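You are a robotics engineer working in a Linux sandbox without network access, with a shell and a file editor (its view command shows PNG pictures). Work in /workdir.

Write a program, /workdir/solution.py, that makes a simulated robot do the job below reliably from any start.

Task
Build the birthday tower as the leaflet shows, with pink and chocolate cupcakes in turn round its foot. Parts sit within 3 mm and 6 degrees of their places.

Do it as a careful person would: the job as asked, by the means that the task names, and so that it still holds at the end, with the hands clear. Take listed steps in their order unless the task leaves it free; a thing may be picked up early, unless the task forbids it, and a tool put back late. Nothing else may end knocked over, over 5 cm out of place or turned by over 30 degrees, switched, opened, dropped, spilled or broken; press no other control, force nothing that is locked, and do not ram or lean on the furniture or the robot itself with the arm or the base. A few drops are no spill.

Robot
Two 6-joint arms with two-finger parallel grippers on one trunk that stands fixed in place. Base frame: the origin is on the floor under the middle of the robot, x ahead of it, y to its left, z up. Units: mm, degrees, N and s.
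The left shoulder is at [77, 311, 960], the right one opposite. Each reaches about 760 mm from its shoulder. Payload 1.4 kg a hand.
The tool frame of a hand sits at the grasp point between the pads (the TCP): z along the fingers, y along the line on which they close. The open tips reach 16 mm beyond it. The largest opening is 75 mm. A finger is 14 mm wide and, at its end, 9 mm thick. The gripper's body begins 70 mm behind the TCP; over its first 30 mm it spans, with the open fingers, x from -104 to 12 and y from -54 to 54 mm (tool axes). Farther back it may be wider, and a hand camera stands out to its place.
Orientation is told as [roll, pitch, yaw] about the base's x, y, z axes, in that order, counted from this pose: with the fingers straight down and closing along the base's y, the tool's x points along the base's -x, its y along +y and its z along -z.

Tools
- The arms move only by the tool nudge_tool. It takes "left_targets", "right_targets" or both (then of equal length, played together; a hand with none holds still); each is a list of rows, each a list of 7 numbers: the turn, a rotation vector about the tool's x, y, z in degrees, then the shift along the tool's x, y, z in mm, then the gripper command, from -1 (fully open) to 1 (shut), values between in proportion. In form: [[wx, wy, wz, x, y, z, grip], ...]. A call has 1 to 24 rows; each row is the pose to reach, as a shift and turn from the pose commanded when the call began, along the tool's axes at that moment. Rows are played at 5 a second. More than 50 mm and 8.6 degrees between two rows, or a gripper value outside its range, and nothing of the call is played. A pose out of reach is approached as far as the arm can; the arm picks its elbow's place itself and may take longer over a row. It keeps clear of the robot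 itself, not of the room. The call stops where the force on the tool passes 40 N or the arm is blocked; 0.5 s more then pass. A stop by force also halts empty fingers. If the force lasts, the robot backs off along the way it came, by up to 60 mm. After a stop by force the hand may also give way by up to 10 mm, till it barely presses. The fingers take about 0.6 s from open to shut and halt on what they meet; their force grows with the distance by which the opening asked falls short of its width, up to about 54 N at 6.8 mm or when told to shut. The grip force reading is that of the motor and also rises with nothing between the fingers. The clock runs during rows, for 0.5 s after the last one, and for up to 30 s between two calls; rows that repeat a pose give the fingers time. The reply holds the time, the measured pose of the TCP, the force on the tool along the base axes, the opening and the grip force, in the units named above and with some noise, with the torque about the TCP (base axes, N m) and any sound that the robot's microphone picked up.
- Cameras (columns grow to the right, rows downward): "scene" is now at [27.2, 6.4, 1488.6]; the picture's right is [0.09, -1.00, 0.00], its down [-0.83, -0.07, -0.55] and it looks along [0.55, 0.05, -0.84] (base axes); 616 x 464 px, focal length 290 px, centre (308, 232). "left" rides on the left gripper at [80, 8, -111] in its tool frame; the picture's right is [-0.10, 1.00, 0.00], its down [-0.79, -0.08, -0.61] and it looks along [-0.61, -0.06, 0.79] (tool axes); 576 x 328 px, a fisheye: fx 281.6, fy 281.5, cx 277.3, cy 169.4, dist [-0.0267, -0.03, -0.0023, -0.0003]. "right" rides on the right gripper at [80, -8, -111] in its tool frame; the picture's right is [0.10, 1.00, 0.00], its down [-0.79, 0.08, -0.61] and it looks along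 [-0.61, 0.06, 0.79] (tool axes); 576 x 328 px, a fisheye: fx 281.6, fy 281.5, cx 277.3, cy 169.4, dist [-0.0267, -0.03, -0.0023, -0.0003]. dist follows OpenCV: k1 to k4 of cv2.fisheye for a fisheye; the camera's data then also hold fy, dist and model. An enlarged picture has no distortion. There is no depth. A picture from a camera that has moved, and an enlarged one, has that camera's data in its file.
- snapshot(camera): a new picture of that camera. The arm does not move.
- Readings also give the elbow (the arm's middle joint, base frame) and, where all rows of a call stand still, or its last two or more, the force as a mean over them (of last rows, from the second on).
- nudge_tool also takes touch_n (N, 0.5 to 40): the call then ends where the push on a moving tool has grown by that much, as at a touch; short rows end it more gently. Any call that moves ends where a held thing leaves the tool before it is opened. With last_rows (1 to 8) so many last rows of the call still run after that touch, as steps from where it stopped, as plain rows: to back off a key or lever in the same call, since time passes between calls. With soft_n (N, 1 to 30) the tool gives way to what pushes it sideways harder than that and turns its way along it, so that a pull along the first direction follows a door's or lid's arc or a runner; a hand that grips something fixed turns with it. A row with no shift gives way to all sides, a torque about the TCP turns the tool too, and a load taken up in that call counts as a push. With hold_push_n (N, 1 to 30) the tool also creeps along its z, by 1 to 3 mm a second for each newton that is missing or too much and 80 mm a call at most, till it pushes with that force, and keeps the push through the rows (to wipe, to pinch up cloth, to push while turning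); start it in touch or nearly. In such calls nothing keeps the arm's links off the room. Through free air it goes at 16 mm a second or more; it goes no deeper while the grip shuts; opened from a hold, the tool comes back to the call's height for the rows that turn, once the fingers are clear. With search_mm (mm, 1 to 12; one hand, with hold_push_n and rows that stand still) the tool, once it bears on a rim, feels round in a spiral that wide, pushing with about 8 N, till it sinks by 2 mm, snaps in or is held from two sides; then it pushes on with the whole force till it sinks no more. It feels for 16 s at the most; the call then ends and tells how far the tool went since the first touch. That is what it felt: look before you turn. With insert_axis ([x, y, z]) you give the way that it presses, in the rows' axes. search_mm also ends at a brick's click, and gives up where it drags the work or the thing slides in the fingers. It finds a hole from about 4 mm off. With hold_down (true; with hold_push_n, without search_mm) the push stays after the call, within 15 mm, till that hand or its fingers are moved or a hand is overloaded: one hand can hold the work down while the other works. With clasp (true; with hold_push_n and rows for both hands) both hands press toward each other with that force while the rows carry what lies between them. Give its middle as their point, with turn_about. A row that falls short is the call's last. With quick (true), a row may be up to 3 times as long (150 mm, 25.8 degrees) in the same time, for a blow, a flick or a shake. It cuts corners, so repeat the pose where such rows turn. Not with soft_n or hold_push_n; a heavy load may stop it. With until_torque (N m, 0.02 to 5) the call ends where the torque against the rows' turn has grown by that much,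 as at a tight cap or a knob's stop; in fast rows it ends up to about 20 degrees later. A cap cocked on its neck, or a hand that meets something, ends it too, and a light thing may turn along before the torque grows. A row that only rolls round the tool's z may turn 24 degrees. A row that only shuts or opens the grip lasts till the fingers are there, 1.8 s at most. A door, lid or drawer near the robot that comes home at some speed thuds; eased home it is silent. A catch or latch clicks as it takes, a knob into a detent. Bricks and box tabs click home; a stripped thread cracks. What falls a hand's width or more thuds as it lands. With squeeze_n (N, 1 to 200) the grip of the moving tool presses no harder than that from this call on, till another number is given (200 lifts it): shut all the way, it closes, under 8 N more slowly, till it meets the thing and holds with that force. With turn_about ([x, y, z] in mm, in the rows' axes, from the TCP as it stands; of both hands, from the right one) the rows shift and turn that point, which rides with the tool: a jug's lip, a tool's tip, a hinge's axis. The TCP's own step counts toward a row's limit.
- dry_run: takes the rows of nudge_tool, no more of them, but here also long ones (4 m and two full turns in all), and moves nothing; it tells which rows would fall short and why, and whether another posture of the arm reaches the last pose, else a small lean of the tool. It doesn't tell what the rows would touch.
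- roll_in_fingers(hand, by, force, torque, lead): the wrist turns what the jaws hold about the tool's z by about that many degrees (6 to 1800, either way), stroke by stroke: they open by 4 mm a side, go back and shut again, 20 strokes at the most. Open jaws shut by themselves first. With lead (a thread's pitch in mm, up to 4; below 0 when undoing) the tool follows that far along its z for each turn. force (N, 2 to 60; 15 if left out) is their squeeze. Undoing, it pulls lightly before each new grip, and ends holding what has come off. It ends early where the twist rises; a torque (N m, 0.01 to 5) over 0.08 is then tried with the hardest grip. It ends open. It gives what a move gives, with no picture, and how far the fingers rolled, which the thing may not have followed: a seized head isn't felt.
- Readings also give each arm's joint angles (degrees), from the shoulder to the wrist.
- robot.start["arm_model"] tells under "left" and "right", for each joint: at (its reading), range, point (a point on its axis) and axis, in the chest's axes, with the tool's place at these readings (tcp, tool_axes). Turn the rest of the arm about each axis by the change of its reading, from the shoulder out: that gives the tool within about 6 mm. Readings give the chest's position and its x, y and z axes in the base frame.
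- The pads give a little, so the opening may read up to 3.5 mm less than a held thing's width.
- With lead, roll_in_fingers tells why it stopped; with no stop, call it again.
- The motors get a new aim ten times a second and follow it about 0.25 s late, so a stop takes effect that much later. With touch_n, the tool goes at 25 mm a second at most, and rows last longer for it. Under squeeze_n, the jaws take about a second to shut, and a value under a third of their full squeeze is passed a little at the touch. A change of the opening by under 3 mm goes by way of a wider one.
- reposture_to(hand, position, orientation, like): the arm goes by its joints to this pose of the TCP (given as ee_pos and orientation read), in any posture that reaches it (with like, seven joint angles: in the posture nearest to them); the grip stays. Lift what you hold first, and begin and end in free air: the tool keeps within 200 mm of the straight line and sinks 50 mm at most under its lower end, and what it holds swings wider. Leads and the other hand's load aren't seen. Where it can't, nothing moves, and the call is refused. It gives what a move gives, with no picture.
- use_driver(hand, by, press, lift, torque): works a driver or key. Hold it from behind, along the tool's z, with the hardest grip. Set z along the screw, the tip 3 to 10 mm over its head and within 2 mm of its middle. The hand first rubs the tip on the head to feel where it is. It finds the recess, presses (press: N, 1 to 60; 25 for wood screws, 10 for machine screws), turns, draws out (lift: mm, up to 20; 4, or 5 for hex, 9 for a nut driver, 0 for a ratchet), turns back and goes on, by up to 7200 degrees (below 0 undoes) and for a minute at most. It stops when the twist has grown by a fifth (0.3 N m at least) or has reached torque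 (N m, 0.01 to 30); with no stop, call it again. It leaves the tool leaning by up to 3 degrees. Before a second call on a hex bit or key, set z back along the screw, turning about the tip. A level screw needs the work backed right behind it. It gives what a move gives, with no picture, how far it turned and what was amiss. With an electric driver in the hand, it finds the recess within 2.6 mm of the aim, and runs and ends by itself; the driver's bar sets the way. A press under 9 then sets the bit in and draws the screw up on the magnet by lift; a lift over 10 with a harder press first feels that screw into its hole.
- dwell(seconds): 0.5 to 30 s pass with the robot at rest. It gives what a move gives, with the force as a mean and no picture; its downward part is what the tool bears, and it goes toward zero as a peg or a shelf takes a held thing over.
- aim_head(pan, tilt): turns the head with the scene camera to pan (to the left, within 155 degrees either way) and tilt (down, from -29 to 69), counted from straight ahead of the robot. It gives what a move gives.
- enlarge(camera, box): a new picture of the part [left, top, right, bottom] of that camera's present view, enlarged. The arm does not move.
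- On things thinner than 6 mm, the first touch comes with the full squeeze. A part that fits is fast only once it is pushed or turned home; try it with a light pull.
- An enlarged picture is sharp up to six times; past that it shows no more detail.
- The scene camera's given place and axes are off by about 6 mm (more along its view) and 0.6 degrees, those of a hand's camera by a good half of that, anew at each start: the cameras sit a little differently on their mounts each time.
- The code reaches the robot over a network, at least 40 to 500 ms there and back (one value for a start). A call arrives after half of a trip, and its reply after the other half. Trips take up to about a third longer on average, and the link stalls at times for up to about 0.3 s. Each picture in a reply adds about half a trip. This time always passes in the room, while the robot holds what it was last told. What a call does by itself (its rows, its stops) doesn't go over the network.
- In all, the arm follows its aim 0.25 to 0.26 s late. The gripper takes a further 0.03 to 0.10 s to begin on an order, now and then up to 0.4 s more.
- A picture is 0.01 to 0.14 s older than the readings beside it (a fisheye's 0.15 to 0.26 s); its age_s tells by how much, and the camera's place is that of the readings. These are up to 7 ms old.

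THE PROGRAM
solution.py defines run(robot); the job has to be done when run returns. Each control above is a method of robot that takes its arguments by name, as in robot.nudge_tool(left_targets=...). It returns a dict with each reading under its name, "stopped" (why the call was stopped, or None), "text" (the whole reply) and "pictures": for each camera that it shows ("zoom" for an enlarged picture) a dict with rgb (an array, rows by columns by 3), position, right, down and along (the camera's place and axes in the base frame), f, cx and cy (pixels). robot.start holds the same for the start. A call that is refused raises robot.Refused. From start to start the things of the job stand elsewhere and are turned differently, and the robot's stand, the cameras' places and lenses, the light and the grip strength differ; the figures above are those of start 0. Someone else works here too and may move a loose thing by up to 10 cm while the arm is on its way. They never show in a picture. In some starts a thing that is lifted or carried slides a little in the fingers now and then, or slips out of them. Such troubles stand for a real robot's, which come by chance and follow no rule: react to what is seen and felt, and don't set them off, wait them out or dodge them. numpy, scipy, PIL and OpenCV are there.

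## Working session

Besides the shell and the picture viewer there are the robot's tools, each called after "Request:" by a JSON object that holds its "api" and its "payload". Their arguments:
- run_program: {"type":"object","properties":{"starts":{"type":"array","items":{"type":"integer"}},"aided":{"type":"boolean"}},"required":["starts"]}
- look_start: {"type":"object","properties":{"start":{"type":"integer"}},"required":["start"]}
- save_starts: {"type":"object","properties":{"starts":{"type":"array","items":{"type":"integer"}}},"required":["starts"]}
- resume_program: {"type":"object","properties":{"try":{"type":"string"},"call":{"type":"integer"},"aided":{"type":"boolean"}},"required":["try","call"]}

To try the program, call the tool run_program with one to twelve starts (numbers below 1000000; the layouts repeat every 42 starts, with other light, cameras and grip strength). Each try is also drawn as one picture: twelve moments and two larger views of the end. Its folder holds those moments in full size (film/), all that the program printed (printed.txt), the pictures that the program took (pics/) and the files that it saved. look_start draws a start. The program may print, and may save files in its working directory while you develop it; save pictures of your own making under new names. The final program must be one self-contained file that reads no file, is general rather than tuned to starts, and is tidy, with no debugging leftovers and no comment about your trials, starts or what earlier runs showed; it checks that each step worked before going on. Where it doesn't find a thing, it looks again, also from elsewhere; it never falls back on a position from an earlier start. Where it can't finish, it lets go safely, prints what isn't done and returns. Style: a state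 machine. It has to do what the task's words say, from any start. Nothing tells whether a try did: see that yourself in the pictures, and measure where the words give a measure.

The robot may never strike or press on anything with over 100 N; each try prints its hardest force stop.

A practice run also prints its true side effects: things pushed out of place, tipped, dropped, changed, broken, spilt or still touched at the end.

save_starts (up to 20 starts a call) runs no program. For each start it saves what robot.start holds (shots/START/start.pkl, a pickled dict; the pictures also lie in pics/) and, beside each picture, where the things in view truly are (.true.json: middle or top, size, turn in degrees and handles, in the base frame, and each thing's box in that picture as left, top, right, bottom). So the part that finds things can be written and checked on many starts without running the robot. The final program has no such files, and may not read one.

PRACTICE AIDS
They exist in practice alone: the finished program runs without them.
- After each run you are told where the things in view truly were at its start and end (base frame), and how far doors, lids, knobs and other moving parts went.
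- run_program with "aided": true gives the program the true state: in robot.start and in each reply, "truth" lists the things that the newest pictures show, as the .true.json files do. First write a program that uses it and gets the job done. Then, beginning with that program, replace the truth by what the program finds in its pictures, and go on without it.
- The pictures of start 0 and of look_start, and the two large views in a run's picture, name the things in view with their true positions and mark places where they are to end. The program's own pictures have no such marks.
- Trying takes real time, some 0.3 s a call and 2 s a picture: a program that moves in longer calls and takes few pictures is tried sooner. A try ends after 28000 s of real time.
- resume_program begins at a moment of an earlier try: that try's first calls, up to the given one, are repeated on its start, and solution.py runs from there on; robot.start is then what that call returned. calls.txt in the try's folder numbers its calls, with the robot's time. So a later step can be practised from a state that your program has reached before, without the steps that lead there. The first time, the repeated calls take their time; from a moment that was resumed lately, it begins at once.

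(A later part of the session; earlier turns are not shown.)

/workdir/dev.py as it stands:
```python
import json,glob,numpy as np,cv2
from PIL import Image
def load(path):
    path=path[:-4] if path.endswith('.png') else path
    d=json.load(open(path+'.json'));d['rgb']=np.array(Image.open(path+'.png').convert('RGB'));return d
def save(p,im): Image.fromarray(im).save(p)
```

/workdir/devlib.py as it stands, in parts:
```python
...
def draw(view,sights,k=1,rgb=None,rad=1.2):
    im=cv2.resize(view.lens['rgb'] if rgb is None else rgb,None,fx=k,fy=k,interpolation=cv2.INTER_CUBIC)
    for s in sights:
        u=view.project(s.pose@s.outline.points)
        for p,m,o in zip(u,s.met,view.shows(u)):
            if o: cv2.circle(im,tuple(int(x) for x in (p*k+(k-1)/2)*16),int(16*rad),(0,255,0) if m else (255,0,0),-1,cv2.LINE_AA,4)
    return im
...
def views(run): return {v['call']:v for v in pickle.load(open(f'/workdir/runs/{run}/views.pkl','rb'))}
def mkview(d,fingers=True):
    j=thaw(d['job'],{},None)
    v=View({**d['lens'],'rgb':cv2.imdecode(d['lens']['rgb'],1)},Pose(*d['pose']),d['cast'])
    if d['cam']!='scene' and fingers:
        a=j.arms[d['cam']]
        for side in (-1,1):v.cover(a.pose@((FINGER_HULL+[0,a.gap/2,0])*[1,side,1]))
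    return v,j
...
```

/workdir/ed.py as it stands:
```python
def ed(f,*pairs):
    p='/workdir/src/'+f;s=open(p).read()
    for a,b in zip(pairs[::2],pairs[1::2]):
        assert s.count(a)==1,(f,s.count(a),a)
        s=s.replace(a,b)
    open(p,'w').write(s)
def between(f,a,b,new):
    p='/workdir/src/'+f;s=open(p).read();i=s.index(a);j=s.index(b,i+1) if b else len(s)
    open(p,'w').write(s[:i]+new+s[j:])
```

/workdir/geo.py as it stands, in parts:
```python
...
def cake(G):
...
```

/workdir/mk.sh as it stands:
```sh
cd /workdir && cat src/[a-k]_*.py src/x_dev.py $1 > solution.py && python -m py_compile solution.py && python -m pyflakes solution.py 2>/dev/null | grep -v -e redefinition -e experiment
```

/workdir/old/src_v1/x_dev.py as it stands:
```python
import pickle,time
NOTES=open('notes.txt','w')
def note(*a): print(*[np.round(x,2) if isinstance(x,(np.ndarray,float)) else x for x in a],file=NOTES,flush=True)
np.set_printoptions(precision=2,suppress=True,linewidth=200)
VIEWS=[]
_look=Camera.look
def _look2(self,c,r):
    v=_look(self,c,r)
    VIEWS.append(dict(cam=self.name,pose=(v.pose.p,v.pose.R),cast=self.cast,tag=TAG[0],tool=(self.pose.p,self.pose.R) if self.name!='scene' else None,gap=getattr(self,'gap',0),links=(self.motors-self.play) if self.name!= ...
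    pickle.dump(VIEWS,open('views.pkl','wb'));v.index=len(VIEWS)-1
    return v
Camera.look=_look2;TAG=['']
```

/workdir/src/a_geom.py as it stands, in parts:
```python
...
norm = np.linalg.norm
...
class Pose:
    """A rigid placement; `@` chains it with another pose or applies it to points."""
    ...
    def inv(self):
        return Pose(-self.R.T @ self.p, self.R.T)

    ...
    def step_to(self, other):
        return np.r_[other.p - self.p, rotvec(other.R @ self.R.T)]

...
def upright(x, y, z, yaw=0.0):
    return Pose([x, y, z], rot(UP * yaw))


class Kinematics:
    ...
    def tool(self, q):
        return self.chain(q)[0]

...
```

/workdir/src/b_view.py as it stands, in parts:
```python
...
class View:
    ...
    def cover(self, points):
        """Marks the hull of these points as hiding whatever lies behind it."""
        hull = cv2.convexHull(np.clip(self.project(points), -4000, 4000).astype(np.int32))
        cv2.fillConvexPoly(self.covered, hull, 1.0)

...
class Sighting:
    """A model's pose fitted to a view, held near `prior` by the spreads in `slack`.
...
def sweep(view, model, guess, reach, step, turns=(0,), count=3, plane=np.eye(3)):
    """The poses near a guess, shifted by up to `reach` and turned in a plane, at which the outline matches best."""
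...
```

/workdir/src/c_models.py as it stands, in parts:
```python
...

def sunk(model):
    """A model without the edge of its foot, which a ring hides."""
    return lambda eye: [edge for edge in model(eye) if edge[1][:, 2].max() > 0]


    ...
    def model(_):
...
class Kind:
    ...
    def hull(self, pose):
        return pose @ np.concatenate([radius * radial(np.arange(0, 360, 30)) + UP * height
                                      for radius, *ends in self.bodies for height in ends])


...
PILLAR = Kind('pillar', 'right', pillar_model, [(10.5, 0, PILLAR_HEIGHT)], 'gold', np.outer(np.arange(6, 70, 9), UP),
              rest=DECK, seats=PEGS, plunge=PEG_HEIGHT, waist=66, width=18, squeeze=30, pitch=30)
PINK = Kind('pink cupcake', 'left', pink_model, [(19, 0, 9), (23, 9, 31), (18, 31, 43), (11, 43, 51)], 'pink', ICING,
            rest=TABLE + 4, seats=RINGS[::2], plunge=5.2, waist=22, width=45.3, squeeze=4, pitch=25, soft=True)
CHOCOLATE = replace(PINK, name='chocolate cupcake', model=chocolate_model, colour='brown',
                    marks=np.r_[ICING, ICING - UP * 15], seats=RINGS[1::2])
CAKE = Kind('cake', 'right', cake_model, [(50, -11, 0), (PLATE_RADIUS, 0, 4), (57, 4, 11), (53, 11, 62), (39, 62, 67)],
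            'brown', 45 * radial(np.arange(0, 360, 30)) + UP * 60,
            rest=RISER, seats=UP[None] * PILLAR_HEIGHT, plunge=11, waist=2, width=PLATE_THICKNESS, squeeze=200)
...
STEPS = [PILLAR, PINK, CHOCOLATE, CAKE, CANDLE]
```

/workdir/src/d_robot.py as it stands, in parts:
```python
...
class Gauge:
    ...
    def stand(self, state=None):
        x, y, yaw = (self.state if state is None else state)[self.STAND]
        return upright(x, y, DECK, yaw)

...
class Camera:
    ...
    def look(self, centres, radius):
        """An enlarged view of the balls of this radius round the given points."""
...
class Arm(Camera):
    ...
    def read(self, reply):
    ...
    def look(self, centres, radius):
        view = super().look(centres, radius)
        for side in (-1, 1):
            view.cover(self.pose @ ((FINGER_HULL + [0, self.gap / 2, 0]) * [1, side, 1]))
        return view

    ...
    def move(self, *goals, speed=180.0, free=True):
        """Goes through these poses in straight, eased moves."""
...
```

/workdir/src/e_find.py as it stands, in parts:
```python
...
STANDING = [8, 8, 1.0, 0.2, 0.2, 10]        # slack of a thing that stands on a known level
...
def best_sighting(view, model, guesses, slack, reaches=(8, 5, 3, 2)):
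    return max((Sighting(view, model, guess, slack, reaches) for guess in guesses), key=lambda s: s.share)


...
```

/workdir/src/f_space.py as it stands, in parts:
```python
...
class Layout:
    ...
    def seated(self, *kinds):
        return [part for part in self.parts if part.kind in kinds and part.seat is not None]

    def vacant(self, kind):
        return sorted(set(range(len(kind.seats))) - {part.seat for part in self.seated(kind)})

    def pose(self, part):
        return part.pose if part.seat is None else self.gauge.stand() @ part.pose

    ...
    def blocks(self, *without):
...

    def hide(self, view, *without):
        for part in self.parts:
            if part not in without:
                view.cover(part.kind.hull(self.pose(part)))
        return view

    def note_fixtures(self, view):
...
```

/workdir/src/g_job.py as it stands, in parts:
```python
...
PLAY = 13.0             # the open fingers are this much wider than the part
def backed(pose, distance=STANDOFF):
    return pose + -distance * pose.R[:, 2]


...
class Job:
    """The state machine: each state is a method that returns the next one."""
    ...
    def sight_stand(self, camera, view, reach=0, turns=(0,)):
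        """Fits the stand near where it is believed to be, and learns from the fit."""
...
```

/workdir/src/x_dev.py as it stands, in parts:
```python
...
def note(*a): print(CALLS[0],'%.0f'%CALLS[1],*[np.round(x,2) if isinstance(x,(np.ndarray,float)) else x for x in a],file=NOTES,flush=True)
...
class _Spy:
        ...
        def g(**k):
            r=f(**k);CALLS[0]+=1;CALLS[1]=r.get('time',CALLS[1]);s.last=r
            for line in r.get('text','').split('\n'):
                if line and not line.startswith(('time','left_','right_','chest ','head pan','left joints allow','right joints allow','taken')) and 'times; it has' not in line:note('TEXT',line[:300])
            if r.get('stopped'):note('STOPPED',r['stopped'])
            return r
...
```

```bash
cd /workdir; cat src/g_job.py
```

```text
# ---------------------------------------------------------------- the job

STANDOFF = 50.0         # an empty hand pauses this far back along its fingers
HOVER = 12.0            # a carried part pauses this far over the mouth of its seat
SECTOR = 62.0           # rings this far round from the arm's side of the stand are in easy reach
PLAY = 13.0             # the open fingers are this much wider than the part


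def backed(pose, distance=STANDOFF):
    return pose + -distance * pose.R[:, 2]


def holds(kind):
    """The ways to grip a part, as lists of tool poses in its frame that differ only in heading."""
    if kind is CAKE:
        return [[Pose(UP * kind.waist, lean(heading, 90, roll)) @ Pose(-np.array(centre)) for heading in range(0, 360, 5)]
                for roll in (90, -90) for centre in ((67.5, 0, 0), (64, 0, 37))]
    depth = 5 if kind.width > 30 else 2
    return [[Pose(UP * kind.waist, lean(heading, pitch)) @ Pose(-depth * UP) for heading in range(0, 360, 10)]
            for pitch in range(20, 51, 5)]


def awkwardness(arm, tool, kind):
    """A small cost for twisting the hand out of the arm's plane or off the part's best lean."""
    heading = bearing(np.cross(tool.R[:, 1], UP))
    pitch = np.degrees(np.arccos(-tool.R[2, 2]))
    return 0.02 * abs(wrap(heading - bearing(tool.p - arm.base))) + 0.1 * abs(pitch - kind.pitch)


class Job:
    """The state machine: each state is a method that returns the next one."""

    def __init__(self, robot):
        self.robot, self.gauge = robot, Gauge()
        self.arms = {name: Arm(robot, self.gauge, name) for name in ('left', 'right')}
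        self.layout, self.scene = Layout(self.gauge), None
        self.arm = self.part = self.seat = self.held = self.hold = self.turning = None
        self.berth, self.parked = None, set()

    def run(self, state=None):
        state, setbacks = state or self.survey, 0
        while state:
            try:
                mark(self, state)
                state = state()
            except Setback as setback:
                print(f'Setback: {setback}.')
                note('SETBACK', setback)
                setbacks += 1
                state = self.recover if setbacks < MAX_SETBACKS else None

    # ---- moves

    def travel(self, arm, goal):
        balls = hand_balls(arm.gap)
        if self.held:
            balls = np.r_[balls, self.part.balls(self.held)]
        self.parked.discard(arm)
        arm.move(*route(arm, goal, balls, self.layout.blocks(self.held and self.part)), speed=130 if self.held else 200)

    def park(self, *arms):
        for arm in set(arms) - self.parked:
            side = np.sign(arm.base[1])
            pose = Pose([240, 540 * side, 1020], lean(45 * side, 15))
            if self.layout.parts:
                self.travel(arm, pose)
            arm.rehome(pose)
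            self.parked.add(arm)

    def use(self, name):
        self.arm = self.arms[name]
        self.park(*(arm for arm in self.arms.values() if arm is not self.arm))
        return self.arm

    def sight_stand(self, camera, view, reach=0, turns=(0,)):
        """Fits the stand near where it is believed to be, and learns from the fit."""
        guess, slack = self.gauge.stand(), [30, 30, 30, 6, 6, 10]
        guesses = sweep(view, stand_model, guess, reach, 4, turns, 4) if reach else [guess]
        sighting = best_sighting(view, stand_model, guesses, slack, (20, 14, 10, 8, 6, 4, 3) if reach else (10, 7, 5))
        sighting = Sighting(view, stand_model, sighting.pose, slack, (8, 5, 3, 2))
        note('stand', camera.name, sighting.share, guess.step_to(sighting.pose))
        if sighting.share < 0.45:
            raise Setback('the stand is not where it was')
        camera.learn_stand(sighting)
        return sighting.pose

    # ---- states

    def survey(self):
        """Finds the stand and every loose part with the head's camera."""
        self.park(*self.arms.values())
        if not self.scene:
            self.robot.aim_head(pan=0, tilt=55)
            self.scene = Camera(self.robot, self.gauge, 'scene', self.robot.snapshot(camera='scene')['pictures']['scene'])
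        view, layout = self.scene.panorama(), self.layout
        stand = spot_stand(view)
        if not stand:
            raise Setback('the stand is not to be seen')
        known = self.gauge.stand()
        pose = upright(*stand.pose.p, known.yaw + wrap(stand.pose.yaw - known.yaw, 90))
        if norm((pose.p - known.p)[:2]) > 12 or abs(wrap(pose.yaw - known.yaw)) > 3:
            self.gauge.shift_stand(pose, 50)
        self.scene.learn_stand(Sighting(view, stand_model, Pose(stand.pose.p, stand.pose.R @ rot(UP * (pose.yaw - stand.pose.yaw))),
                                        [20, 20, 10, 0.7, 0.7, 10], (3, 2)))
        view.pose = self.scene.eye()
        layout.parts = layout.seated(*STEPS)
        for kind in STEPS:
            found = [s for s in spot(view, kind, WORKSPACE + UP * kind.rest)
                     if norm((s.pose.p - pose.p)[:2]) > STAND_RADIUS][:len(layout.vacant(kind))]
            layout.parts += [Part(kind, upright(*s.pose.p[:2], kind.rest, s.pose.yaw)) for s in found]
            note('survey', kind.name, *[(round(s.share, 2), s.pose.p.round()) for s in found])
            if len(found) < len(layout.vacant(kind)):
                raise Setback(f'a {kind.name} is not to be seen')
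        if not layout.seated(*STEPS):
            layout.note_fixtures(view)
            self.berth = layout.berth()
        return self.choose if self.arms['right'].calibrated else self.calibrate

    def calibrate(self):
        """Shows the stand to a hand's camera from several sides, and from over the hand's parts."""
        arm = self.use(next(name for name, arm in self.arms.items() if not arm.calibrated))
        centre, side = self.gauge.stand().p, np.sign(arm.base[1])
        parts = np.mean([part.pose.p for part in self.layout.parts if part.kind.hand == arm.name], 0)
        ahead, across = bearing(centre - arm.base), bearing(centre - parts)
        views = [(ahead, 20, 910, 60), (ahead - 45 * side, 35, 880, 60), (ahead + 40 * side, 30, 890, 60),
                 (ahead, 20, 860, 190), (across, 20, 910, 230)]
        for index, (heading, pitch, height, distance) in enumerate(views):
            poses = [Pose(centre * [1, 1, 0] + UP * (height + rise) - (distance + back) * radial(heading + twist),
                          lean(heading + twist, pitch))
                     for twist in (0, 15 * side, 30 * side) for back in range(0, 180, 20) for rise in (0, 30, 60)]
            clear, room = assess(arm, np.array([p.p for p in poses]), np.array([p.R for p in poses]),
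                                 hand_balls(arm.gap), self.layout.blocks())
            fit = np.flatnonzero((clear > 40) & (room > 8))
            if len(fit):
                self.travel(arm, poses[fit[0]])
                view = self.layout.hide(arm.look(centre, 125))
                self.sight_stand(arm, view, 24 if index else 48, (0,) if index else range(-6, 7, 3))
            if not index and not arm.learn_fingers():
                raise Setback(f'the {arm.name} fingertips do not stand out')
        arm.calibrated = True
        note(self.gauge.state)
        return self.survey if self.arms['right'].calibrated else self.calibrate

    def choose(self):
        """Decides on the next move of the leaflet's steps."""
        layout = self.layout
        kind = next((kind for kind in STEPS if layout.vacant(kind)), None)
        if kind is None:
            return self.finish
        self.turning = self.plan_turn(kind)
        self.use('left' if self.turning else kind.hand)
        if self.turning:
            return self.turn
        self.plan_transfer(kind)
        return self.fetch

    def ring_angles(self, rings):
        """How far round these rings lie from the side of the stand that faces the left arm."""
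        stand = self.gauge.stand()
        return wrap(stand.yaw + bearing(rings) - bearing(self.arms['left'].base - stand.p))

    def plan_turn(self, kind):
        """The empty ring by which to move the stand and the angle to turn it by, if that is called for."""
        layout = self.layout
        rings = np.concatenate([flavour.seats[layout.vacant(flavour)] for flavour in (PINK, CHOCOLATE)])
        angles = self.ring_angles(rings)
        handles = np.flatnonzero(abs(angles) <= SECTOR + 8)
        if not len(handles):
            return None
        if kind is PILLAR:
            if layout.seated(PILLAR) or norm(self.berth - self.gauge.stand().p) < 35:
                return None
            return rings[abs(angles).argmin()], 0.0
        wanted = self.ring_angles(kind.seats[layout.vacant(kind)])
        if len(rings) == 1:
            turn = wrap(self.plan_cake()[1] - self.gauge.stand().yaw + angles[0], 90) - angles[0]
            return (rings[0], turn) if abs(wrap(turn, 90)) > 8 or abs(angles[0]) > SECTOR else None
        if (abs(wanted) <= SECTOR).any() and len(handles) > 1:
            return None

        def worth(option):
            beyond = np.sort(np.maximum(abs(wrap(wanted + option[1])) - 47, 0))[:2]
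            return -beyond.sum() - 0.5 * beyond[0] - 0.05 * abs(option[1])

        return max(((rings[handle], goal - angles[handle]) for handle in handles for goal in range(-60, 61, 5)), key=worth)

    def turn(self):
        """Grips an empty ring and slides or turns the stand by it."""
        arm, (ring, angle), stand = self.arm, self.turning, self.gauge.stand()
        goal = upright(*self.berth, stand.yaw + angle)
        stages = [Pose(*stage) for stage in zip(*between(stand, goal, np.linspace(0, 1, int(abs(angle) / 12) + 2)))]
        options = [(twist, pitch) for twist in range(-40, 41, 10) for pitch in range(10, 41, 10)]
        grips = [Pose(ring + UP * 1.5, lean(bearing(-ring) + twist, pitch)) @ Pose([-3, 0, -16]) for twist, pitch in options]
        fixed = self.layout.blocks(*self.layout.seated(*STEPS))[2 + len(self.layout.vacant(PILLAR)):]
        worth = np.minimum(
            merit(arm, [[stand @ grip + UP * 8, backed(stand @ grip)] for grip in grips], 62, self.layout.blocks()),
            merit(arm, [[stage @ grip for stage in stages] + [backed(goal @ grip)] for grip in grips], 62, fixed))
        best = (worth - np.abs(options) @ [0.02, 0.03]).argmax()
        note('turn', ring, angle, goal.p, options[best], worth[best])
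        if worth[best] < 0:
            raise Setback('the stand cannot be turned from here')
        grip = grips[best]
        arm.set_gap(62)
        self.travel(arm, backed(stand @ grip))
        stand = self.sight_stand(arm, self.layout.hide(arm.look(stand.p, 125)), 8)
        arm.move(stand @ grip + UP * 7, speed=70)
        arm.settle(stand @ grip, tolerance=1.5)
        arm.set_gap(0, 30)
        note('ring gap', arm.gap)
        if abs(arm.gap - 48) > 4:
            raise Setback('the fingers missed the ring')
        grip = stand.inv() @ arm.pose
        try:
            ticks = np.linspace(0, 1, int(max(abs(angle) / 4, norm(goal.p - stand.p) / 8)) + 4)[1:]
            path = [Pose(*stage) @ grip for stage in zip(*between(stand, goal, ticks ** 2 * (3 - 2 * ticks)))]
            arm.follow([arm.solve(pose.p, pose.R)[0] for pose in path], free=False)
            arm.relax()
        finally:
            arm.set_gap(62)
            self.gauge.shift_stand(arm.pose @ grip.inv(), 10)
        note('lag', goal.step_to(self.gauge.stand()))
        arm.move(backed(arm.pose + UP * 10), speed=70)
        self.sight_stand(arm, self.layout.hide(arm.look(self.gauge.stand().p, 125)), 32, range(-16, 17, 4))
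        return self.choose

    def plan_cake(self):
        """The best grip on the cake as the stand is turned now, and the turn of the stand that would suit best."""
        arm, layout, stand = self.arms['right'], self.layout, self.gauge.stand()
        part = layout.loose(CAKE)[0]
        blocks, best_now, best_ever = layout.blocks(part), (-np.inf, None), (-np.inf, 0)
        for family in holds(CAKE):
            picks = [part.pose @ hold for hold in family]
            places = [upright(*stand.p) @ Pose(CAKE.seats[0]) @ hold for hold in family]
            pick = merit(arm, [[tool, backed(tool, 30), tool + UP * 60] for tool in picks], 18, blocks)
            place = merit(arm, [[tool, backed(tool, 40), tool + UP * 30] for tool in places], 14, blocks)
            for shift in range(len(family)):
                both = np.minimum(pick, np.roll(place, -shift))
                eased = sum(np.minimum(pick, np.roll(place, -shift - k)).max() for k in (-2, -1, 0, 1, 2))
                best_ever = max(best_ever, (eased, 5 * shift))
            for quarter in range(4):
                both = np.minimum(pick, np.roll(place, -round(stand.yaw / 5) - 18 * quarter))
                if both.max() > best_now[0]:
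                    best_now = both.max(), family[both.argmax()]
            note('cake', pick.max(), place.max(), best_ever, best_now[0])
        return best_now, best_ever[1]

    def plan_transfer(self, kind):
        """Chooses a part, a seat and a grip that suits both."""
        arm, layout = self.arm, self.layout
        support, seats = layout.support(kind), layout.vacant(kind)
        if kind is CAKE:
            self.part, self.seat, (worth, self.hold) = layout.loose(kind)[0], 0, self.plan_cake()[0]
            if worth < 0:
                raise Setback('no grip on the cake has room')
            return
        if kind.hand == 'left':
            angles = dict(zip(seats, self.ring_angles(kind.seats[seats])))
            near = [seat for seat in seats if abs(angles[seat]) <= SECTOR] or seats
            self.seat = min(near, key=lambda seat: (((seat + 1) % 4 in seats) + ((seat - 1) % 4 in seats), abs(angles[seat])))
        else:
            self.seat = max(seats, key=lambda seat: norm(support @ kind.seats[seat] - arm.base))
        target, families, gap = support @ Pose(kind.seats[self.seat]), holds(kind), kind.width + PLAY
        lift = UP * (kind.plunge + HOVER)

        def ratings(pose, blocks):
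            for family in families:
                tools = [pose @ hold for hold in family]
                worth = merit(arm, [[tool, backed(tool), tool + lift] for tool in tools], gap, blocks)
                eyes = np.array([backed(tool) @ arm.mount.p for tool in tools])
                hidden = hiddenness(eyes, pose @ np.outer([0.3, 1, 1.7], kind.middle), blocks)
                yield worth, 6 * hidden + [awkwardness(arm, tool, kind) for tool in tools]

        places, options = list(ratings(target, layout.blocks())), []
        for part in layout.loose(kind):
            for family, (pick, cost), (place, extra) in zip(families, ratings(part.pose, layout.blocks(part)), places):
                first, second = (pick - cost).argmax(), (place - extra).argmax()
                worth = min(pick[first], place[second])
                options.append((worth - cost[first] - extra[second] - 0.01 * part.pose.p[0], worth, part, family[first]))
        _, worth, self.part, self.hold = max(options, key=lambda option: option[0])
        note('plan', kind.name, self.part.pose.p, self.seat, worth, np.degrees(np.arccos(-self.hold.R[2, 2])))
        if worth < 0:
            raise Setback(f'no grip on a {kind.name} has room')

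    def fetch(self):
        """Looks at the part from close by, grips it and lifts it out."""
        arm, part, kind = self.arm, self.part, self.part.kind
        arm.set_gap(kind.width + PLAY)
        self.travel(arm, backed(part.pose @ self.hold))
        view = arm.look(part.pose @ kind.middle, 70)
        guesses = sweep(view, kind.model, part.pose, 22, 2)
        sighting = best_sighting(view, kind.model, guesses, STANDING)
        note('part', sighting.share, part.pose.step_to(sighting.pose))
        if sighting.share < 0.45:
            raise Setback(f'the {kind.name} is not where it was')
        part.pose = Pose(sighting.pose.p, part.pose.R)
        tool = part.pose @ self.hold
        arm.move(backed(tool, 12), tool, speed=70)
        arm.settle(tool, tolerance=1.2)
        arm.set_gap(0, kind.squeeze)
        note('gap', arm.gap, arm.pose.step_to(tool))
        if not kind.grips(arm.gap):
            raise Setback(f'the fingers missed the {kind.name}')
        self.held = arm.pose.inv() @ part.pose
        self.held.p[1] -= (self.held @ (UP * kind.waist))[1]
        arm.move(arm.pose + UP * (kind.plunge + HOVER), speed=50)
        return self.carry

    def sight_held(self, view):
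        """Finds how the part sits in the fingers now; it may have slid or swung between them."""
        arm, kind, tool = self.arm, self.part.kind, self.arm.pose
        if not kind.grips(arm.gap):
            raise Setback(f'the {kind.name} slipped out')
        model = gripped(kind.model, self.held, arm.gap / kind.width if kind.soft else 1)
        axes, droop = np.kron(np.eye(2), tool.R), 4 if kind is CAKE else 0.8

        def slack(slide, turn):
            return axes @ np.diag(np.square([slide, 0.6, slide, droop, turn, droop])) @ axes.T

        sighting = Sighting(view, model, tool, slack(1, 1.5), (12, 8, 5, 3, 2))
        note('held', sighting.share, tool.step_to(sighting.pose) @ axes, arm.gap)
        if sighting.share < 0.75 or norm(sighting.pose.p - tool.p) > 2:
            guesses = sweep(view, model, tool, 16, 2, range(-42, 43, 3), 5, tool.R[:, [2, 0, 1]])
            slid = best_sighting(view, model, guesses + [sighting.pose], slack(3, 4), (12, 8, 5, 3, 2))
            note('slid', slid.share, tool.step_to(slid.pose) @ axes)
            sighting = slid if slid.share > sighting.share + 0.06 else sighting
        if sighting.share < 0.4:
            raise Setback(f'the {kind.name} is not to be seen in the fingers')
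        self.held = tool.inv() @ sighting.pose @ self.held

    def carry(self):
        """Brings the part over its seat, with the hand on the side that has most room."""
        arm, kind, layout = self.arm, self.part.kind, self.layout
        target = layout.support(kind) @ Pose(kind.seats[self.seat])
        tools = [target @ upright(0, 0, 0, yaw) @ self.held.inv() for yaw in range(0, 360, 90 if kind is CAKE else 10)]
        lift = UP * (kind.plunge + HOVER)
        worth = merit(arm, [[tool, backed(tool), tool + lift] for tool in tools], kind.width + PLAY, layout.blocks(self.part))
        best = (worth - [awkwardness(arm, tool, kind) for tool in tools]).argmax()
        self.travel(arm, tools[best] + lift)
        return self.insert

    def sight_seat(self, view):
        """Where the seat is, as a view of the hand's camera shows it."""
        arm, kind, layout = self.arm, self.part.kind, self.layout
        view.cover(kind.hull(arm.pose @ self.held))
        if kind is CANDLE:
            cake = layout.seated(CAKE)[0]
            layout.hide(view, self.part, *layout.seated(PILLAR, PINK, CHOCOLATE, CAKE))
            support = Sighting(view, cake_model, layout.pose(cake), [3, 3, 2, 0.4, 0.4, 3], (12, 8, 5, 3, 2))
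            note('cake', support.share, layout.pose(cake).step_to(support.pose))
            support = support.pose
        else:
            support = self.sight_stand(arm, layout.hide(view, self.part))
        return arm.eye() @ view.pose.inv() @ support @ Pose(kind.seats[self.seat])

    def insert(self):
        """Lines the part up with its seat as the hand's camera shows both, and sets it down."""
        arm, kind = self.arm, self.part.kind
        for attempt in range(6):
            view = arm.look(arm.pose @ self.held.p, 70)
            self.sight_held(view)
            seat, pose = self.sight_seat(view), arm.pose @ self.held
            note('seat', pose.p - seat.p, pose.tilt)
            if (pose.p - seat.p)[2] < 0.45 * kind.plunge and norm((pose.p - seat.p)[:2]) < 4:
                return self.release
            turn = seat.R @ rot(UP * 90 * round(wrap(pose.yaw - seat.yaw) / 90)) if kind is CAKE else swing(pose.R[:, 2]) @ pose.R
            target = Pose(seat.p, turn) @ self.held.inv()
            target += radial(bearing(target.R[:, 2]) + [0, 0, 0, 180, 90, 270][attempt]) * 2.2 * (attempt > 1)
            tip = self.held @ (UP * kind.bodies[0][1])
            if attempt:
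                arm.move(arm.pose + UP * (seat.p[2] + kind.plunge + 5 - pose.p[2]), speed=40, free=False)
            arm.move(target + UP * (kind.plunge + 3), speed=50)
            arm.settle(target + UP * (kind.plunge + 2.2), tip, 0.7)
            arm.move(target + UP * (-1 if kind.soft else -3), speed=22, free=False)
            note('insert', arm.pose @ tip - target @ tip, arm.pose.step_to(target)[3:])
        raise Setback(f'the {kind.name} does not go into its seat')

    def release(self):
        """Lets go, draws back and checks how the part stands."""
        arm, part, kind, layout = self.arm, self.part, self.part.kind, self.layout
        arm.load = None
        arm.relax()
        arm.set_gap(kind.width + PLAY)
        seat = layout.support(kind) @ Pose(kind.seats[self.seat])
        turn = rot(UP * 90 * round(wrap((arm.pose @ self.held).yaw - seat.yaw) / 90))
        part.seat, part.pose, self.held = self.seat, self.gauge.stand().inv() @ seat @ Pose(R=turn), None
        arm.move(backed(arm.pose), speed=70)
        pose = layout.pose(part)
        model = sunk(kind.model) if kind.soft else kind.model
        sighting = Sighting(arm.look(pose @ kind.middle, 70), model, pose, [3, 3, 1.5, 2, 2, 5])
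        note('placed', sighting.share, pose.step_to(sighting.pose))
        return self.choose

    def recover(self):
        return None

    def finish(self):
        self.park(*self.arms.values())


MAX_SETBACKS = 1


def run(robot):
    Job(robot).run()
```

View /workdir/start0/pics/000_scene.png

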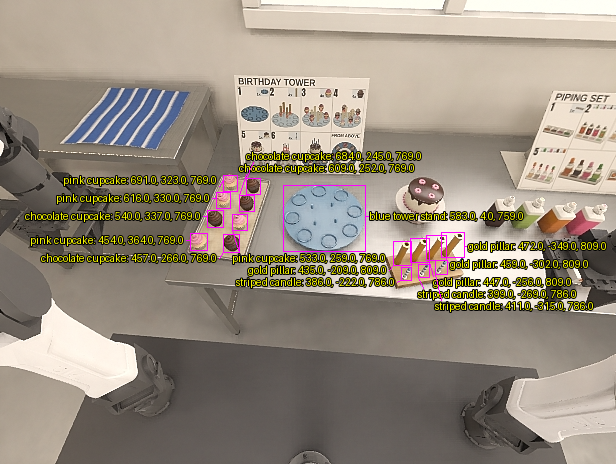

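```bash
cd /workdir; ls runs | tail -20; ls runs/020_start2; tail -40 runs/020_start2/notes.txt | cut -c1-200
```

```text
011_start15
011_start17
011_start18
011_start2
011_start4
011_start5
011_start6
011_start8
011_start9
012_start2
013_start2
014_start2
015_start2
016_start2
017_start2
017_start8
018_start2
019_start2
020_start0
020_start2
calls.txt
film
film.png
notes.txt
pics
printed.txt
solution.py
states.pkl
views.pkl
288 483 stand left 0.7 [ 0.19 -0.29  0.46 -0.13 -0.11 -0.  ]
288 483 seat [ 0.89 -2.24 -3.14] 2.97
288 483 STATE release
292 487 placed 0.83 [ 1.48  0.07  0.3  -0.34 -0.11 -0.  ]
292 487 STATE choose
292 487 STATE turn
292 487 turn [69.3 69.3  0. ] -91.78 [444.03  29.94 762.  ] (0, 20) 6.34
295 494 stand left 0.87 [ 0.69 -0.53  0.55 -0.11 -0.13  0.07]
297 498   settle 1 [ 0.99 -0.32 -6.22] [ 0.15 -1.13 -0.83] [-0.3   0.13 -0.02]
298 499 ring gap 48.8
302 508 lag [-4.21  2.7   0.    0.    0.    0.81]
304 510 stand left 0.47 [13.81  6.05 -0.45  0.07  0.12  8.24]
304 510 STATE choose
304 510 plan chocolate cupcake [457.95 398.86 744.  ] 0 6.39 25.0
304 510 STATE fetch
307 518 part 1.0 [-0.81  1.2   0.31  0.01  0.02 -0.07]
309 522   settle 1 [-2.75  0.42 -1.11] [ 0.74  0.27 -0.64] [-0.03 -0.48  0.01]
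310 524 gap 39.8 [ 1.75 -0.27 -0.55 -0.2  -0.77 -0.06]
311 525 STATE carry
312 530 STATE insert
313 530 held 0.91 [-0.97 -0.28  0.25 -0.1   0.8   0.07] 39.5
313 530 stand left 0.81 [ 0.76 -0.9  -0.97 -0.1  -0.11 -0.03]
313 530 seat [-0.76  0.14 18.08] 0.78
319 538   settle 5 [ 1.4  -0.5   0.15] [-0.33 -0.22 -0.1 ] [-0.05  0.34  0.29]
320 540 insert [-0.05  0.02  0.67] [0.21 0.14 0.16]
321 540 held 0.8 [-0.47  0.05 -0.08  0.11  0.56 -0.08] 39.5
321 540 stand left 0.69 [-0.78 -0.21  0.37 -0.13 -0.06 -0.11]
321 540 seat [ 0.94 -0.38 -0.19] 0.35
321 540 STATE release
325 544 placed 0.91 [ 0.91  0.12  0.49 -0.3   0.24  0.01]
325 544 STATE choose
325 544 STATE turn
325 544 turn [-69.3  69.3   0. ] -98.5 [444.03  29.94 762.  ] (0, 20) 6.34
328 550 stand left 0.85 [-0.69 -0.09  0.23  0.   -0.01  0.05]
330 555   settle 1 [ 0.03 -0.31 -7.14] [-0.4  -0.17 -1.16] [ 0.23  0.34 -0.19]
331 557 ring gap 48.8
335 566 lag [-10.93   7.9    0.     0.     0.    -0.71]
337 568 stand left 0.23 [19.54 -5.35  6.43 -6.19 -4.72 -9.55]
337 568 SETBACK the stand is not where it was
337 568 real 541.27 cpu 56.07
```

```bash
cd /workdir; export OMP_NUM_THREADS=1; cat > t1.py <<'E'
from devlib import *
V=views('020_start2')
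ims=[]
for c in (304,328,337):
    v,j=mkview(V[c]);s=Sighting(v,stand_model,j.gauge.stand(),[.01]*6,(2,))
    ims.append(draw(v,[s],1))
    print(c,v.lens['rgb'].shape, j.gauge.stand().p, j.gauge.stand().yaw)
cv2.imwrite('tmp/a.png',np.hstack([cv2.resize(i,(576,int(576*i.shape[0]/i.shape[1]))) for i in ims])[...,::-1])
E
python t1.py; cat mont.py
```

```text
304 (576, 576, 3) [439.81  32.64 762.  ] 56.661505270801214
328 (576, 576, 3) [454.06  38.02 762.  ] 64.86605443017375
337 (576, 576, 3) [433.1   37.84 762.  ] -34.33775959375473
import sys
from PIL import Image
def mont(files, out, cols=2, scale=1.0):
    ims=[Image.open(f).convert('RGB') if isinstance(f,str) else Image.fromarray(f) for f in files]
    ims=[i.resize((int(i.width*scale),int(i.height*scale)),Image.LANCZOS) for i in ims]
    w=max(i.width for i in ims);h=max(i.height for i in ims)
    rows=(len(ims)+cols-1)//cols
    M=Image.new('RGB',(w*cols,h*rows))
    for k,i in enumerate(ims): M.paste(i,((k%cols)*w,(k//cols)*h))
    M.save(out)
if __name__=='__main__':
    mont(sys.argv[4:],sys.argv[1],int(sys.argv[2]),float(sys.argv[3]))
```

View /workdir/tmp/a.png

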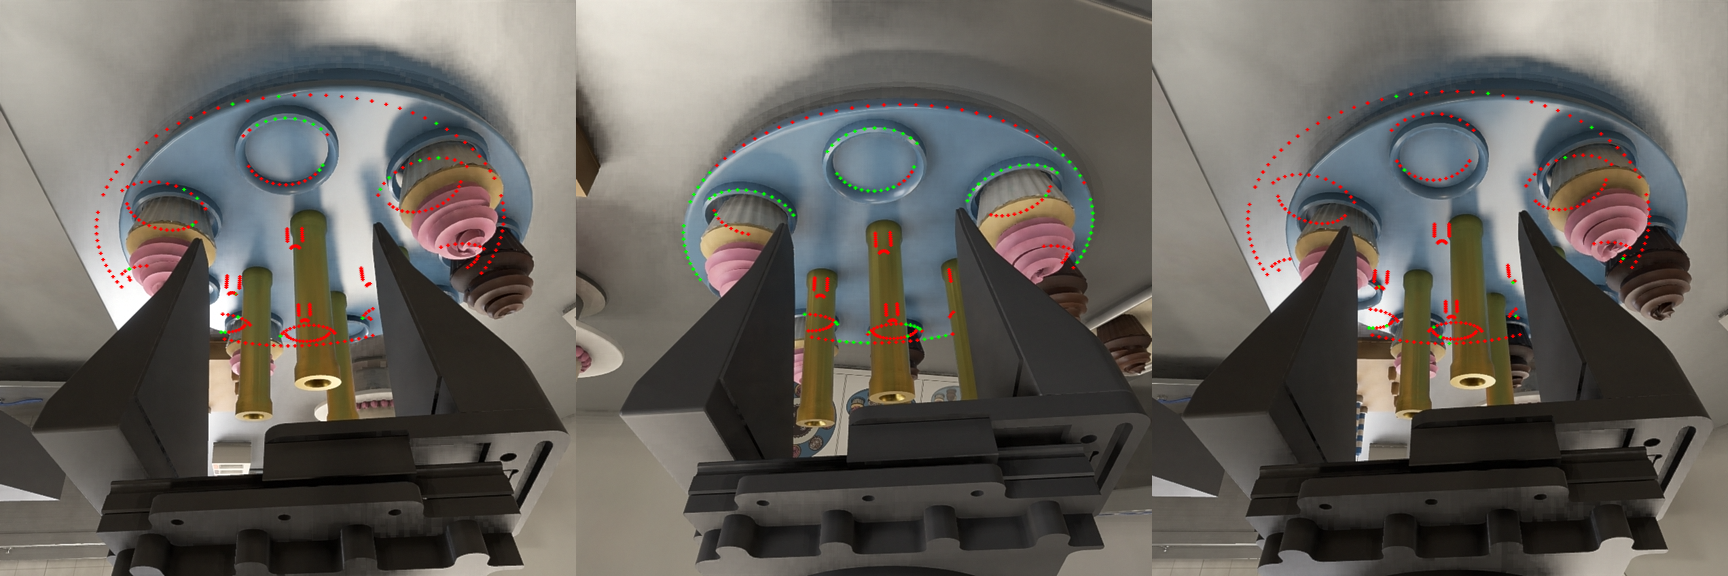

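```bash
cd /workdir; export OMP_NUM_THREADS=1; cat > t2.py <<'E'
from ed import *
ed('c_models.py','''def sunk(model):''','''def shaded(model, cylinders):
    """A model without the points that upright cylinders (x, y, radius, bottom, top) hide."""
    cylinders = np.reshape(cylinders, (-1, 5))

    def in_sight(eye, points):
        way, offset = (eye - points)[:, None], points[:, None, :2] - cylinders[:, :2]
        ends = np.sort(np.clip((cylinders[:, 3:] - points[:, None, 2:]) / way[..., 2:], 0, 1))
        nearest = -(offset * way[..., :2]).sum(-1) / (way[..., :2] ** 2).sum(-1)
        offset += np.clip(nearest, ends[..., 0], ends[..., 1])[..., None] * way[..., :2]
        return ((norm(offset, axis=-1) > cylinders[:, 2] + 1) | (ends[..., 0] == ends[..., 1])).all(1)

    return lambda eye: [(style, *(array[seen] for array in edge))
                        for style, *edge in model(eye) for seen in [in_sight(eye, edge[0])]]


def sunk(model):''')
ed('f_space.py','''    def hide(self, view, *without):
        for part in self.parts:
            if part not in without:
                view.cover(part.kind.hull(self.pose(part)))
        return view
''','''    def hide(self, view):
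        """Marks what the loose parts hide in a view."""
        for part in self.parts:
            if part.seat is None:
                view.cover(part.kind.hull(part.pose))
        return view

    def among_seated(self, model, pose=Pose(), *without):
        """A model at this pose on the stand, less what the seated parts hide of it."""
        return shaded(model, [[x, y, radius, z + low, z + high] for part in self.seated(*STEPS) if part not in without
                              for x, y, z in [pose.inv() @ part.pose.p] for radius, low, high in part.kind.bodies])
''')
E
python t2.py; cat > t1.py <<'E'
from devlib import *
V=views('020_start2')
ims=[]
log=open('runs/020_start2/notes.txt').read().split('\n')
for k,l in enumerate(log):
    w=l.split()
    if len(w)>3 and w[2]=='stand' and int(w[0])>100:
        c=int(w[0]);v,j=mkview(V[c]);t=time.time()
        m=j.layout.among_seated(stand_model);g=j.gauge.stand();slack=[30,30,30,6,6,10]
        if j.held: v.cover(j.part.kind.hull(j.arm.pose@j.held))
        after='lag' in log[k-1]
        G=sweep(v,m,g,36,4,range(-24,25,4),4) if after else [g]
        s=best_sighting(v,m,G,slack,(20,14,10,8,6,4,3) if after else (10,7,5));s=Sighting(v,m,s.pose,slack)
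        print(c,after,w[4],round(s.share,2),g.step_to(s.pose),' '.join(w[5:]),round(time.time()-t,2))
        if c in(304,337,321):ims.append(draw(v,[s],1))
cv2.imwrite('tmp/a.png',np.hstack([cv2.resize(i,(576,576)) for i in ims])[...,::-1])
E
python t1.py
```

```text
102 False 0.66 0.65 [ 0.82  0.63  0.02  0.   -0.18 -0.14] [ 0.82 0.63 0.02 -0. -0.18 -0.14] 0.1
108 False 0.72 0.72 [-0.16 -0.09  0.3  -0.01 -0.03 -0.23] [-0.17 -0.1 0.3 -0.01 -0.03 -0.24] 0.1
120 False 0.64 0.65 [-0.4   0.93 -0.24  0.07  0.    0.08] [-0.4 0.93 -0.24 0.07 0. 0.08] 0.09
124 False 0.75 0.75 [-0.47 -0.26 -0.16 -0.13  0.11 -0.02] [-0.46 -0.25 -0.16 -0.13 0.11 -0.02] 0.08
142 False 0.77 0.83 [-0.    0.53 -0.22 -0.02 -0.39 -0.21] [ 0.04 0.55 -0.36 0.07 -0.38 -0.19] 0.08
147 False 0.65 0.81 [ 0.07 -0.04 -0.12 -0.12 -0.35 -0.45] [ 0.08 -0.01 -0.2 -0.08 -0.36 -0.47] 0.09
162 False 0.67 0.78 [-0.43 -1.45 -0.74 -0.42 -0.23  0.26] [-0.47 -1.48 -0.89 -0.52 -0.17 0.29] 0.09
166 False 0.48 0.84 [-0.74 -0.23  0.48 -0.12 -0.26  0.22] [-0.43 -0.08 0.93 0.09 -0.3 0.06] 0.12
173 False 0.94 0.95 [ 0.65  0.07 -0.81 -0.08 -0.02 -0.05] [ 0.65 0.07 -0.82 -0.08 -0.02 -0.05] 0.1
186 True 0.79 0.83 [-0.08 -3.75  1.57  0.07 -0.01 -1.41] [-0.08 -3.72 1.53 0.05 -0.03 -1.38] 0.8
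189 False 0.96 0.97 [-0.21  0.11 -1.13 -0.07  0.18 -0.05] [-0.21 0.12 -1.16 -0.05 0.19 -0.05] 0.1
204 True 0.74 0.82 [ 2.49 -6.07  0.59  0.02 -0.02 -2.34] [ 2.49 -6.07 0.59 0.03 -0.02 -2.33] 0.84
213 False 0.89 0.9 [ 0.47 -0.37 -0.72  0.08  0.03  0.03] [ 0.47 -0.37 -0.69 0.06 0.03 0.02] 0.11
223 False 0.87 0.87 [-0.73  0.18  0.83 -0.06 -0.02 -0.07] [-0.73 0.16 0.86 -0.08 -0.04 -0.08] 0.11
230 False 0.97 0.98 [-0.67 -1.14 -0.35  0.06 -0.04 -0.17] [-0.66 -1.14 -0.36 0.06 -0.05 -0.17] 0.1
238 True 0.98 0.99 [-0.18 -0.64  0.08 -0.11 -0.01 -0.85] [-0.18 -0.64 0.06 -0.1 -0.01 -0.85] 0.88
247 False 0.95 0.95 [-1.21 -0.33 -0.1   0.07  0.14 -0.07] [-1.21 -0.35 -0.12 0.06 0.15 -0.07] 0.11
253 False 0.83 0.92 [-0.32  0.03  0.72 -0.09  0.    0.04] [-0.34 0.05 0.74 -0.08 0. 0.03] 0.11
260 False 0.99 0.99 [-0.1  -0.02 -1.04 -0.04 -0.04 -0.15] [-0.08 -0.03 -1.09 -0.03 -0.04 -0.14] 0.12
274 True 0.92 1.0 [ 4.02  0.87  0.4  -0.09 -0.08  1.14] [ 4.03 0.84 0.33 -0.09 -0.1 1.2 ] 0.87
283 False 0.76 0.92 [-0.26 -1.06  0.32 -0.21 -0.12 -0.1 ] [-0.25 -1.09 0.3 -0.21 -0.17 -0.15] 0.09
288 False 0.7 0.93 [ 0.19 -0.26  0.39 -0.08 -0.06  0.04] [ 0.19 -0.29 0.46 -0.13 -0.11 -0. ] 0.09
295 False 0.87 0.88 [ 0.66 -0.54  0.6  -0.1  -0.12  0.06] [ 0.69 -0.53 0.55 -0.11 -0.13 0.07] 0.11
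304 True 0.47 0.96 [13.9   5.96 -0.54  0.05  0.06  8.3 ] [13.81 6.05 -0.45 0.07 0.12 8.24] 0.48
313 False 0.81 0.88 [ 0.77 -0.89 -1.   -0.11 -0.05  0.  ] [ 0.76 -0.9 -0.97 -0.1 -0.11 -0.03] 0.05
321 False 0.69 0.87 [-0.83 -0.16  0.39 -0.12  0.   -0.07] [-0.78 -0.21 0.37 -0.13 -0.06 -0.11] 0.07
328 False 0.85 0.86 [-0.71 -0.09  0.23  0.01  0.01  0.05] [-0.69 -0.09 0.23 0. -0.01 0.05] 0.06
337 True 0.23 0.95 [22.36  1.1  -0.32  0.08  0.04 11.61] [19.54 -5.35 6.43 -6.19 -4.72 -9.55] 0.47
```

```bash
cd /workdir; export OMP_NUM_THREADS=1; cat > t2.py <<'E'
from ed import *
ed('g_job.py','''        guess, slack = self.gauge.stand(), [30, 30, 30, 6, 6, 10]
        guesses = sweep(view, stand_model, guess, reach, 4, turns, 4) if reach else [guess]
        sighting = best_sighting(view, stand_model, guesses, slack, (20, 14, 10, 8, 6, 4, 3) if reach else (10, 7, 5))
        sighting = Sighting(view, stand_model, sighting.pose, slack, (8, 5, 3, 2))
''','''        guess, slack, model = self.gauge.stand(), [30, 30, 30, 6, 6, 10], self.layout.among_seated(stand_model)
        guesses = sweep(self.layout.hide(view), model, guess, reach, 4, turns, 4) if reach else [guess]
        sighting = best_sighting(view, model, guesses, slack, (20, 14, 10, 8, 6, 4, 3) if reach else (10, 7, 5))
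        sighting = Sighting(view, model, sighting.pose, slack)
''',
'''                view = self.layout.hide(arm.look(centre, 125))
                self.sight_stand(arm, view, 24''','''                self.sight_stand(arm, arm.look(centre, 125), 24''',
'self.sight_stand(arm, self.layout.hide(arm.look(stand.p, 125)), 8)','self.sight_stand(arm, arm.look(stand.p, 125), 8)',
'self.sight_stand(arm, self.layout.hide(arm.look(self.gauge.stand().p, 125)), 32, range(-16, 17, 4))','self.sight_stand(arm, arm.look(self.gauge.stand().p, 125), 40, range(-24, 25, 4))',
'self.layout.blocks(self.held and self.part))','self.layout.blocks())',
'''        guesses = sweep(view, kind.model, part.pose, 22, 2)
        sighting = best_sighting(view, kind.model, guesses, STANDING)
''','''        guesses = sweep(view, kind.model, part.pose, 22, 2)
        sighting = best_sighting(view, kind.model, guesses, [8, 8, 3, 0.3, 0.3, 10])
''',
'''        part.pose = Pose(sighting.pose.p, part.pose.R)
''','''        part.pose = upright(*sighting.pose.p, sighting.pose.yaw) if kind is CAKE else Pose(sighting.pose.p, part.pose.R)
''',
'''        self.held = arm.pose.inv() @ part.pose
''','''        self.layout.parts.remove(part)
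        self.held = arm.pose.inv() @ part.pose
''',
'kind.width + PLAY, layout.blocks(self.part))','kind.width + PLAY, layout.blocks())',
'''            layout.hide(view, self.part, *layout.seated(PILLAR, PINK, CHOCOLATE, CAKE))
            support = Sighting(view, cake_model, layout.pose(cake)''','''            model = layout.among_seated(cake_model, cake.pose, *layout.seated(PILLAR, PINK, CHOCOLATE, CAKE))
            support = Sighting(view, model, layout.pose(cake)''',
'self.sight_stand(arm, layout.hide(view, self.part))','self.sight_stand(arm, view)',
'''        arm.move(backed(arm.pose), speed=70)
        pose = layout.pose(part)
''','''        layout.parts.append(part)
        arm.move(backed(arm.pose), speed=70)
        pose = layout.pose(part)
''',
'''        self.held = tool.inv() @ sighting.pose @ self.held
''','''        # The picture tells the part's direction far better than its distance, and slides go downward.
        ray, shift = (tool.p - view.pose.p) / norm(tool.p - view.pose.p), sighting.pose.p - tool.p
        firmness = ray / np.square([1, 1, 1 + norm(np.cross(shift, ray))])
        seen = sighting.pose + -ray * (firmness @ shift) / (firmness @ ray + 0.08)
        note('in hand', tool.step_to(seen))
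        self.held = tool.inv() @ seen @ self.held
''')
E
python t2.py
cat > src/x_t.py <<'E'
RESUME=('020_start2',325,-1)
_choose=Job.choose
def choose(self):
    if not self.layout.vacant(CHOCOLATE):return self.finish
    return _choose(self)
Job.choose=choose
E
sh mk.sh src/x_t.py
```

```text
(no output)
```

Request:
{"api": "resume_program", "payload": {"try": "020_start2", "call": 325}}

```text
start 2: the program ran to its end; ended at 1874 s after 894 calls; force stops 0; side effects: none; picture: runs/021_start2/film.png
truly, at the start (base frame, mm): blue tower stand middle [477.0, 53.0, 759.0], turned -81.0 degrees; pink cupcake middle [386.0, 426.0, 769.0], turned -89.0 degrees; chocolate cupcake middle [359.0, 305.0, 769.0], turned -14.0 degrees; pink cupcake middle [453.0, 322.0, 769.0], turned 91.0 degrees; chocolate cupcake middle [457.0, 400.0, 769.0], turned 138.0 degrees; pink cupcake middle [532.0, 397.0, 769.0], turned -175.0 degrees; chocolate cupcake middle [526.0, 294.0, 769.0], turned -136.0 degrees; pink cupcake middle [608.0, 393.0, 769.0], turned -81.0 degrees; chocolate cupcake middle [605.0, 315.0, 769.0], turned -34.0 degrees; gold pillar middle [404.0, -154.0, 809.0], turned -85.0 degrees; striped candle middle [354.0, -158.0, 786.0], turned -85.0 degrees; gold pillar middle [408.0, -202.0, 809.0], turned -85.0 degrees; striped candle middle [358.0, -206.0, 786.0], turned -85.0 degrees; gold pillar middle [412.0, -250.0, 809.0], turned -85.0 degrees; striped candle middle [362.0, -254.0, 786.0], turned -85.0 degrees; gold pillar middle [416.0, -298.0, 809.0], turned -85.0 degrees
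truly, at the end (base frame, mm): blue tower stand middle [462.0, 52.0, 759.0], turned -177.0 degrees; pink cupcake middle [559.0, 60.0, 787.0], turned -161.0 degrees; chocolate cupcake middle [398.0, -20.0, 787.0], turned 45.0 degrees; pink cupcake middle [455.0, 151.0, 787.0], turned -121.0 degrees; chocolate cupcake middle [537.0, -12.0, 787.0], turned -79.0 degrees; pink cupcake middle [469.0, -45.0, 787.0], turned -103.0 degrees; chocolate cupcake middle [527.0, 127.0, 787.0], turned 110.0 degrees; pink cupcake middle [365.0, 46.0, 787.0], turned -36.0 degrees; chocolate cupcake middle [387.0, 119.0, 787.0], turned -58.0 degrees; gold pillar middle [428.0, 82.0, 809.0], turned -170.0 degrees; striped candle middle [353.0, -158.0, 786.0], turned -85.0 degrees; gold pillar middle [491.0, 86.0, 809.0], turned 159.0 degrees; striped candle middle [357.0, -206.0, 786.0], turned -85.0 degrees; gold pillar middle [432.0, 18.0, 809.0], turned 149.0 degrees; striped candle middle [361.0, -254.0, 786.0], turned -85.0 degrees; gold pillar middle [496.0, 22.0, 809.0], turned 155.0 degrees
```

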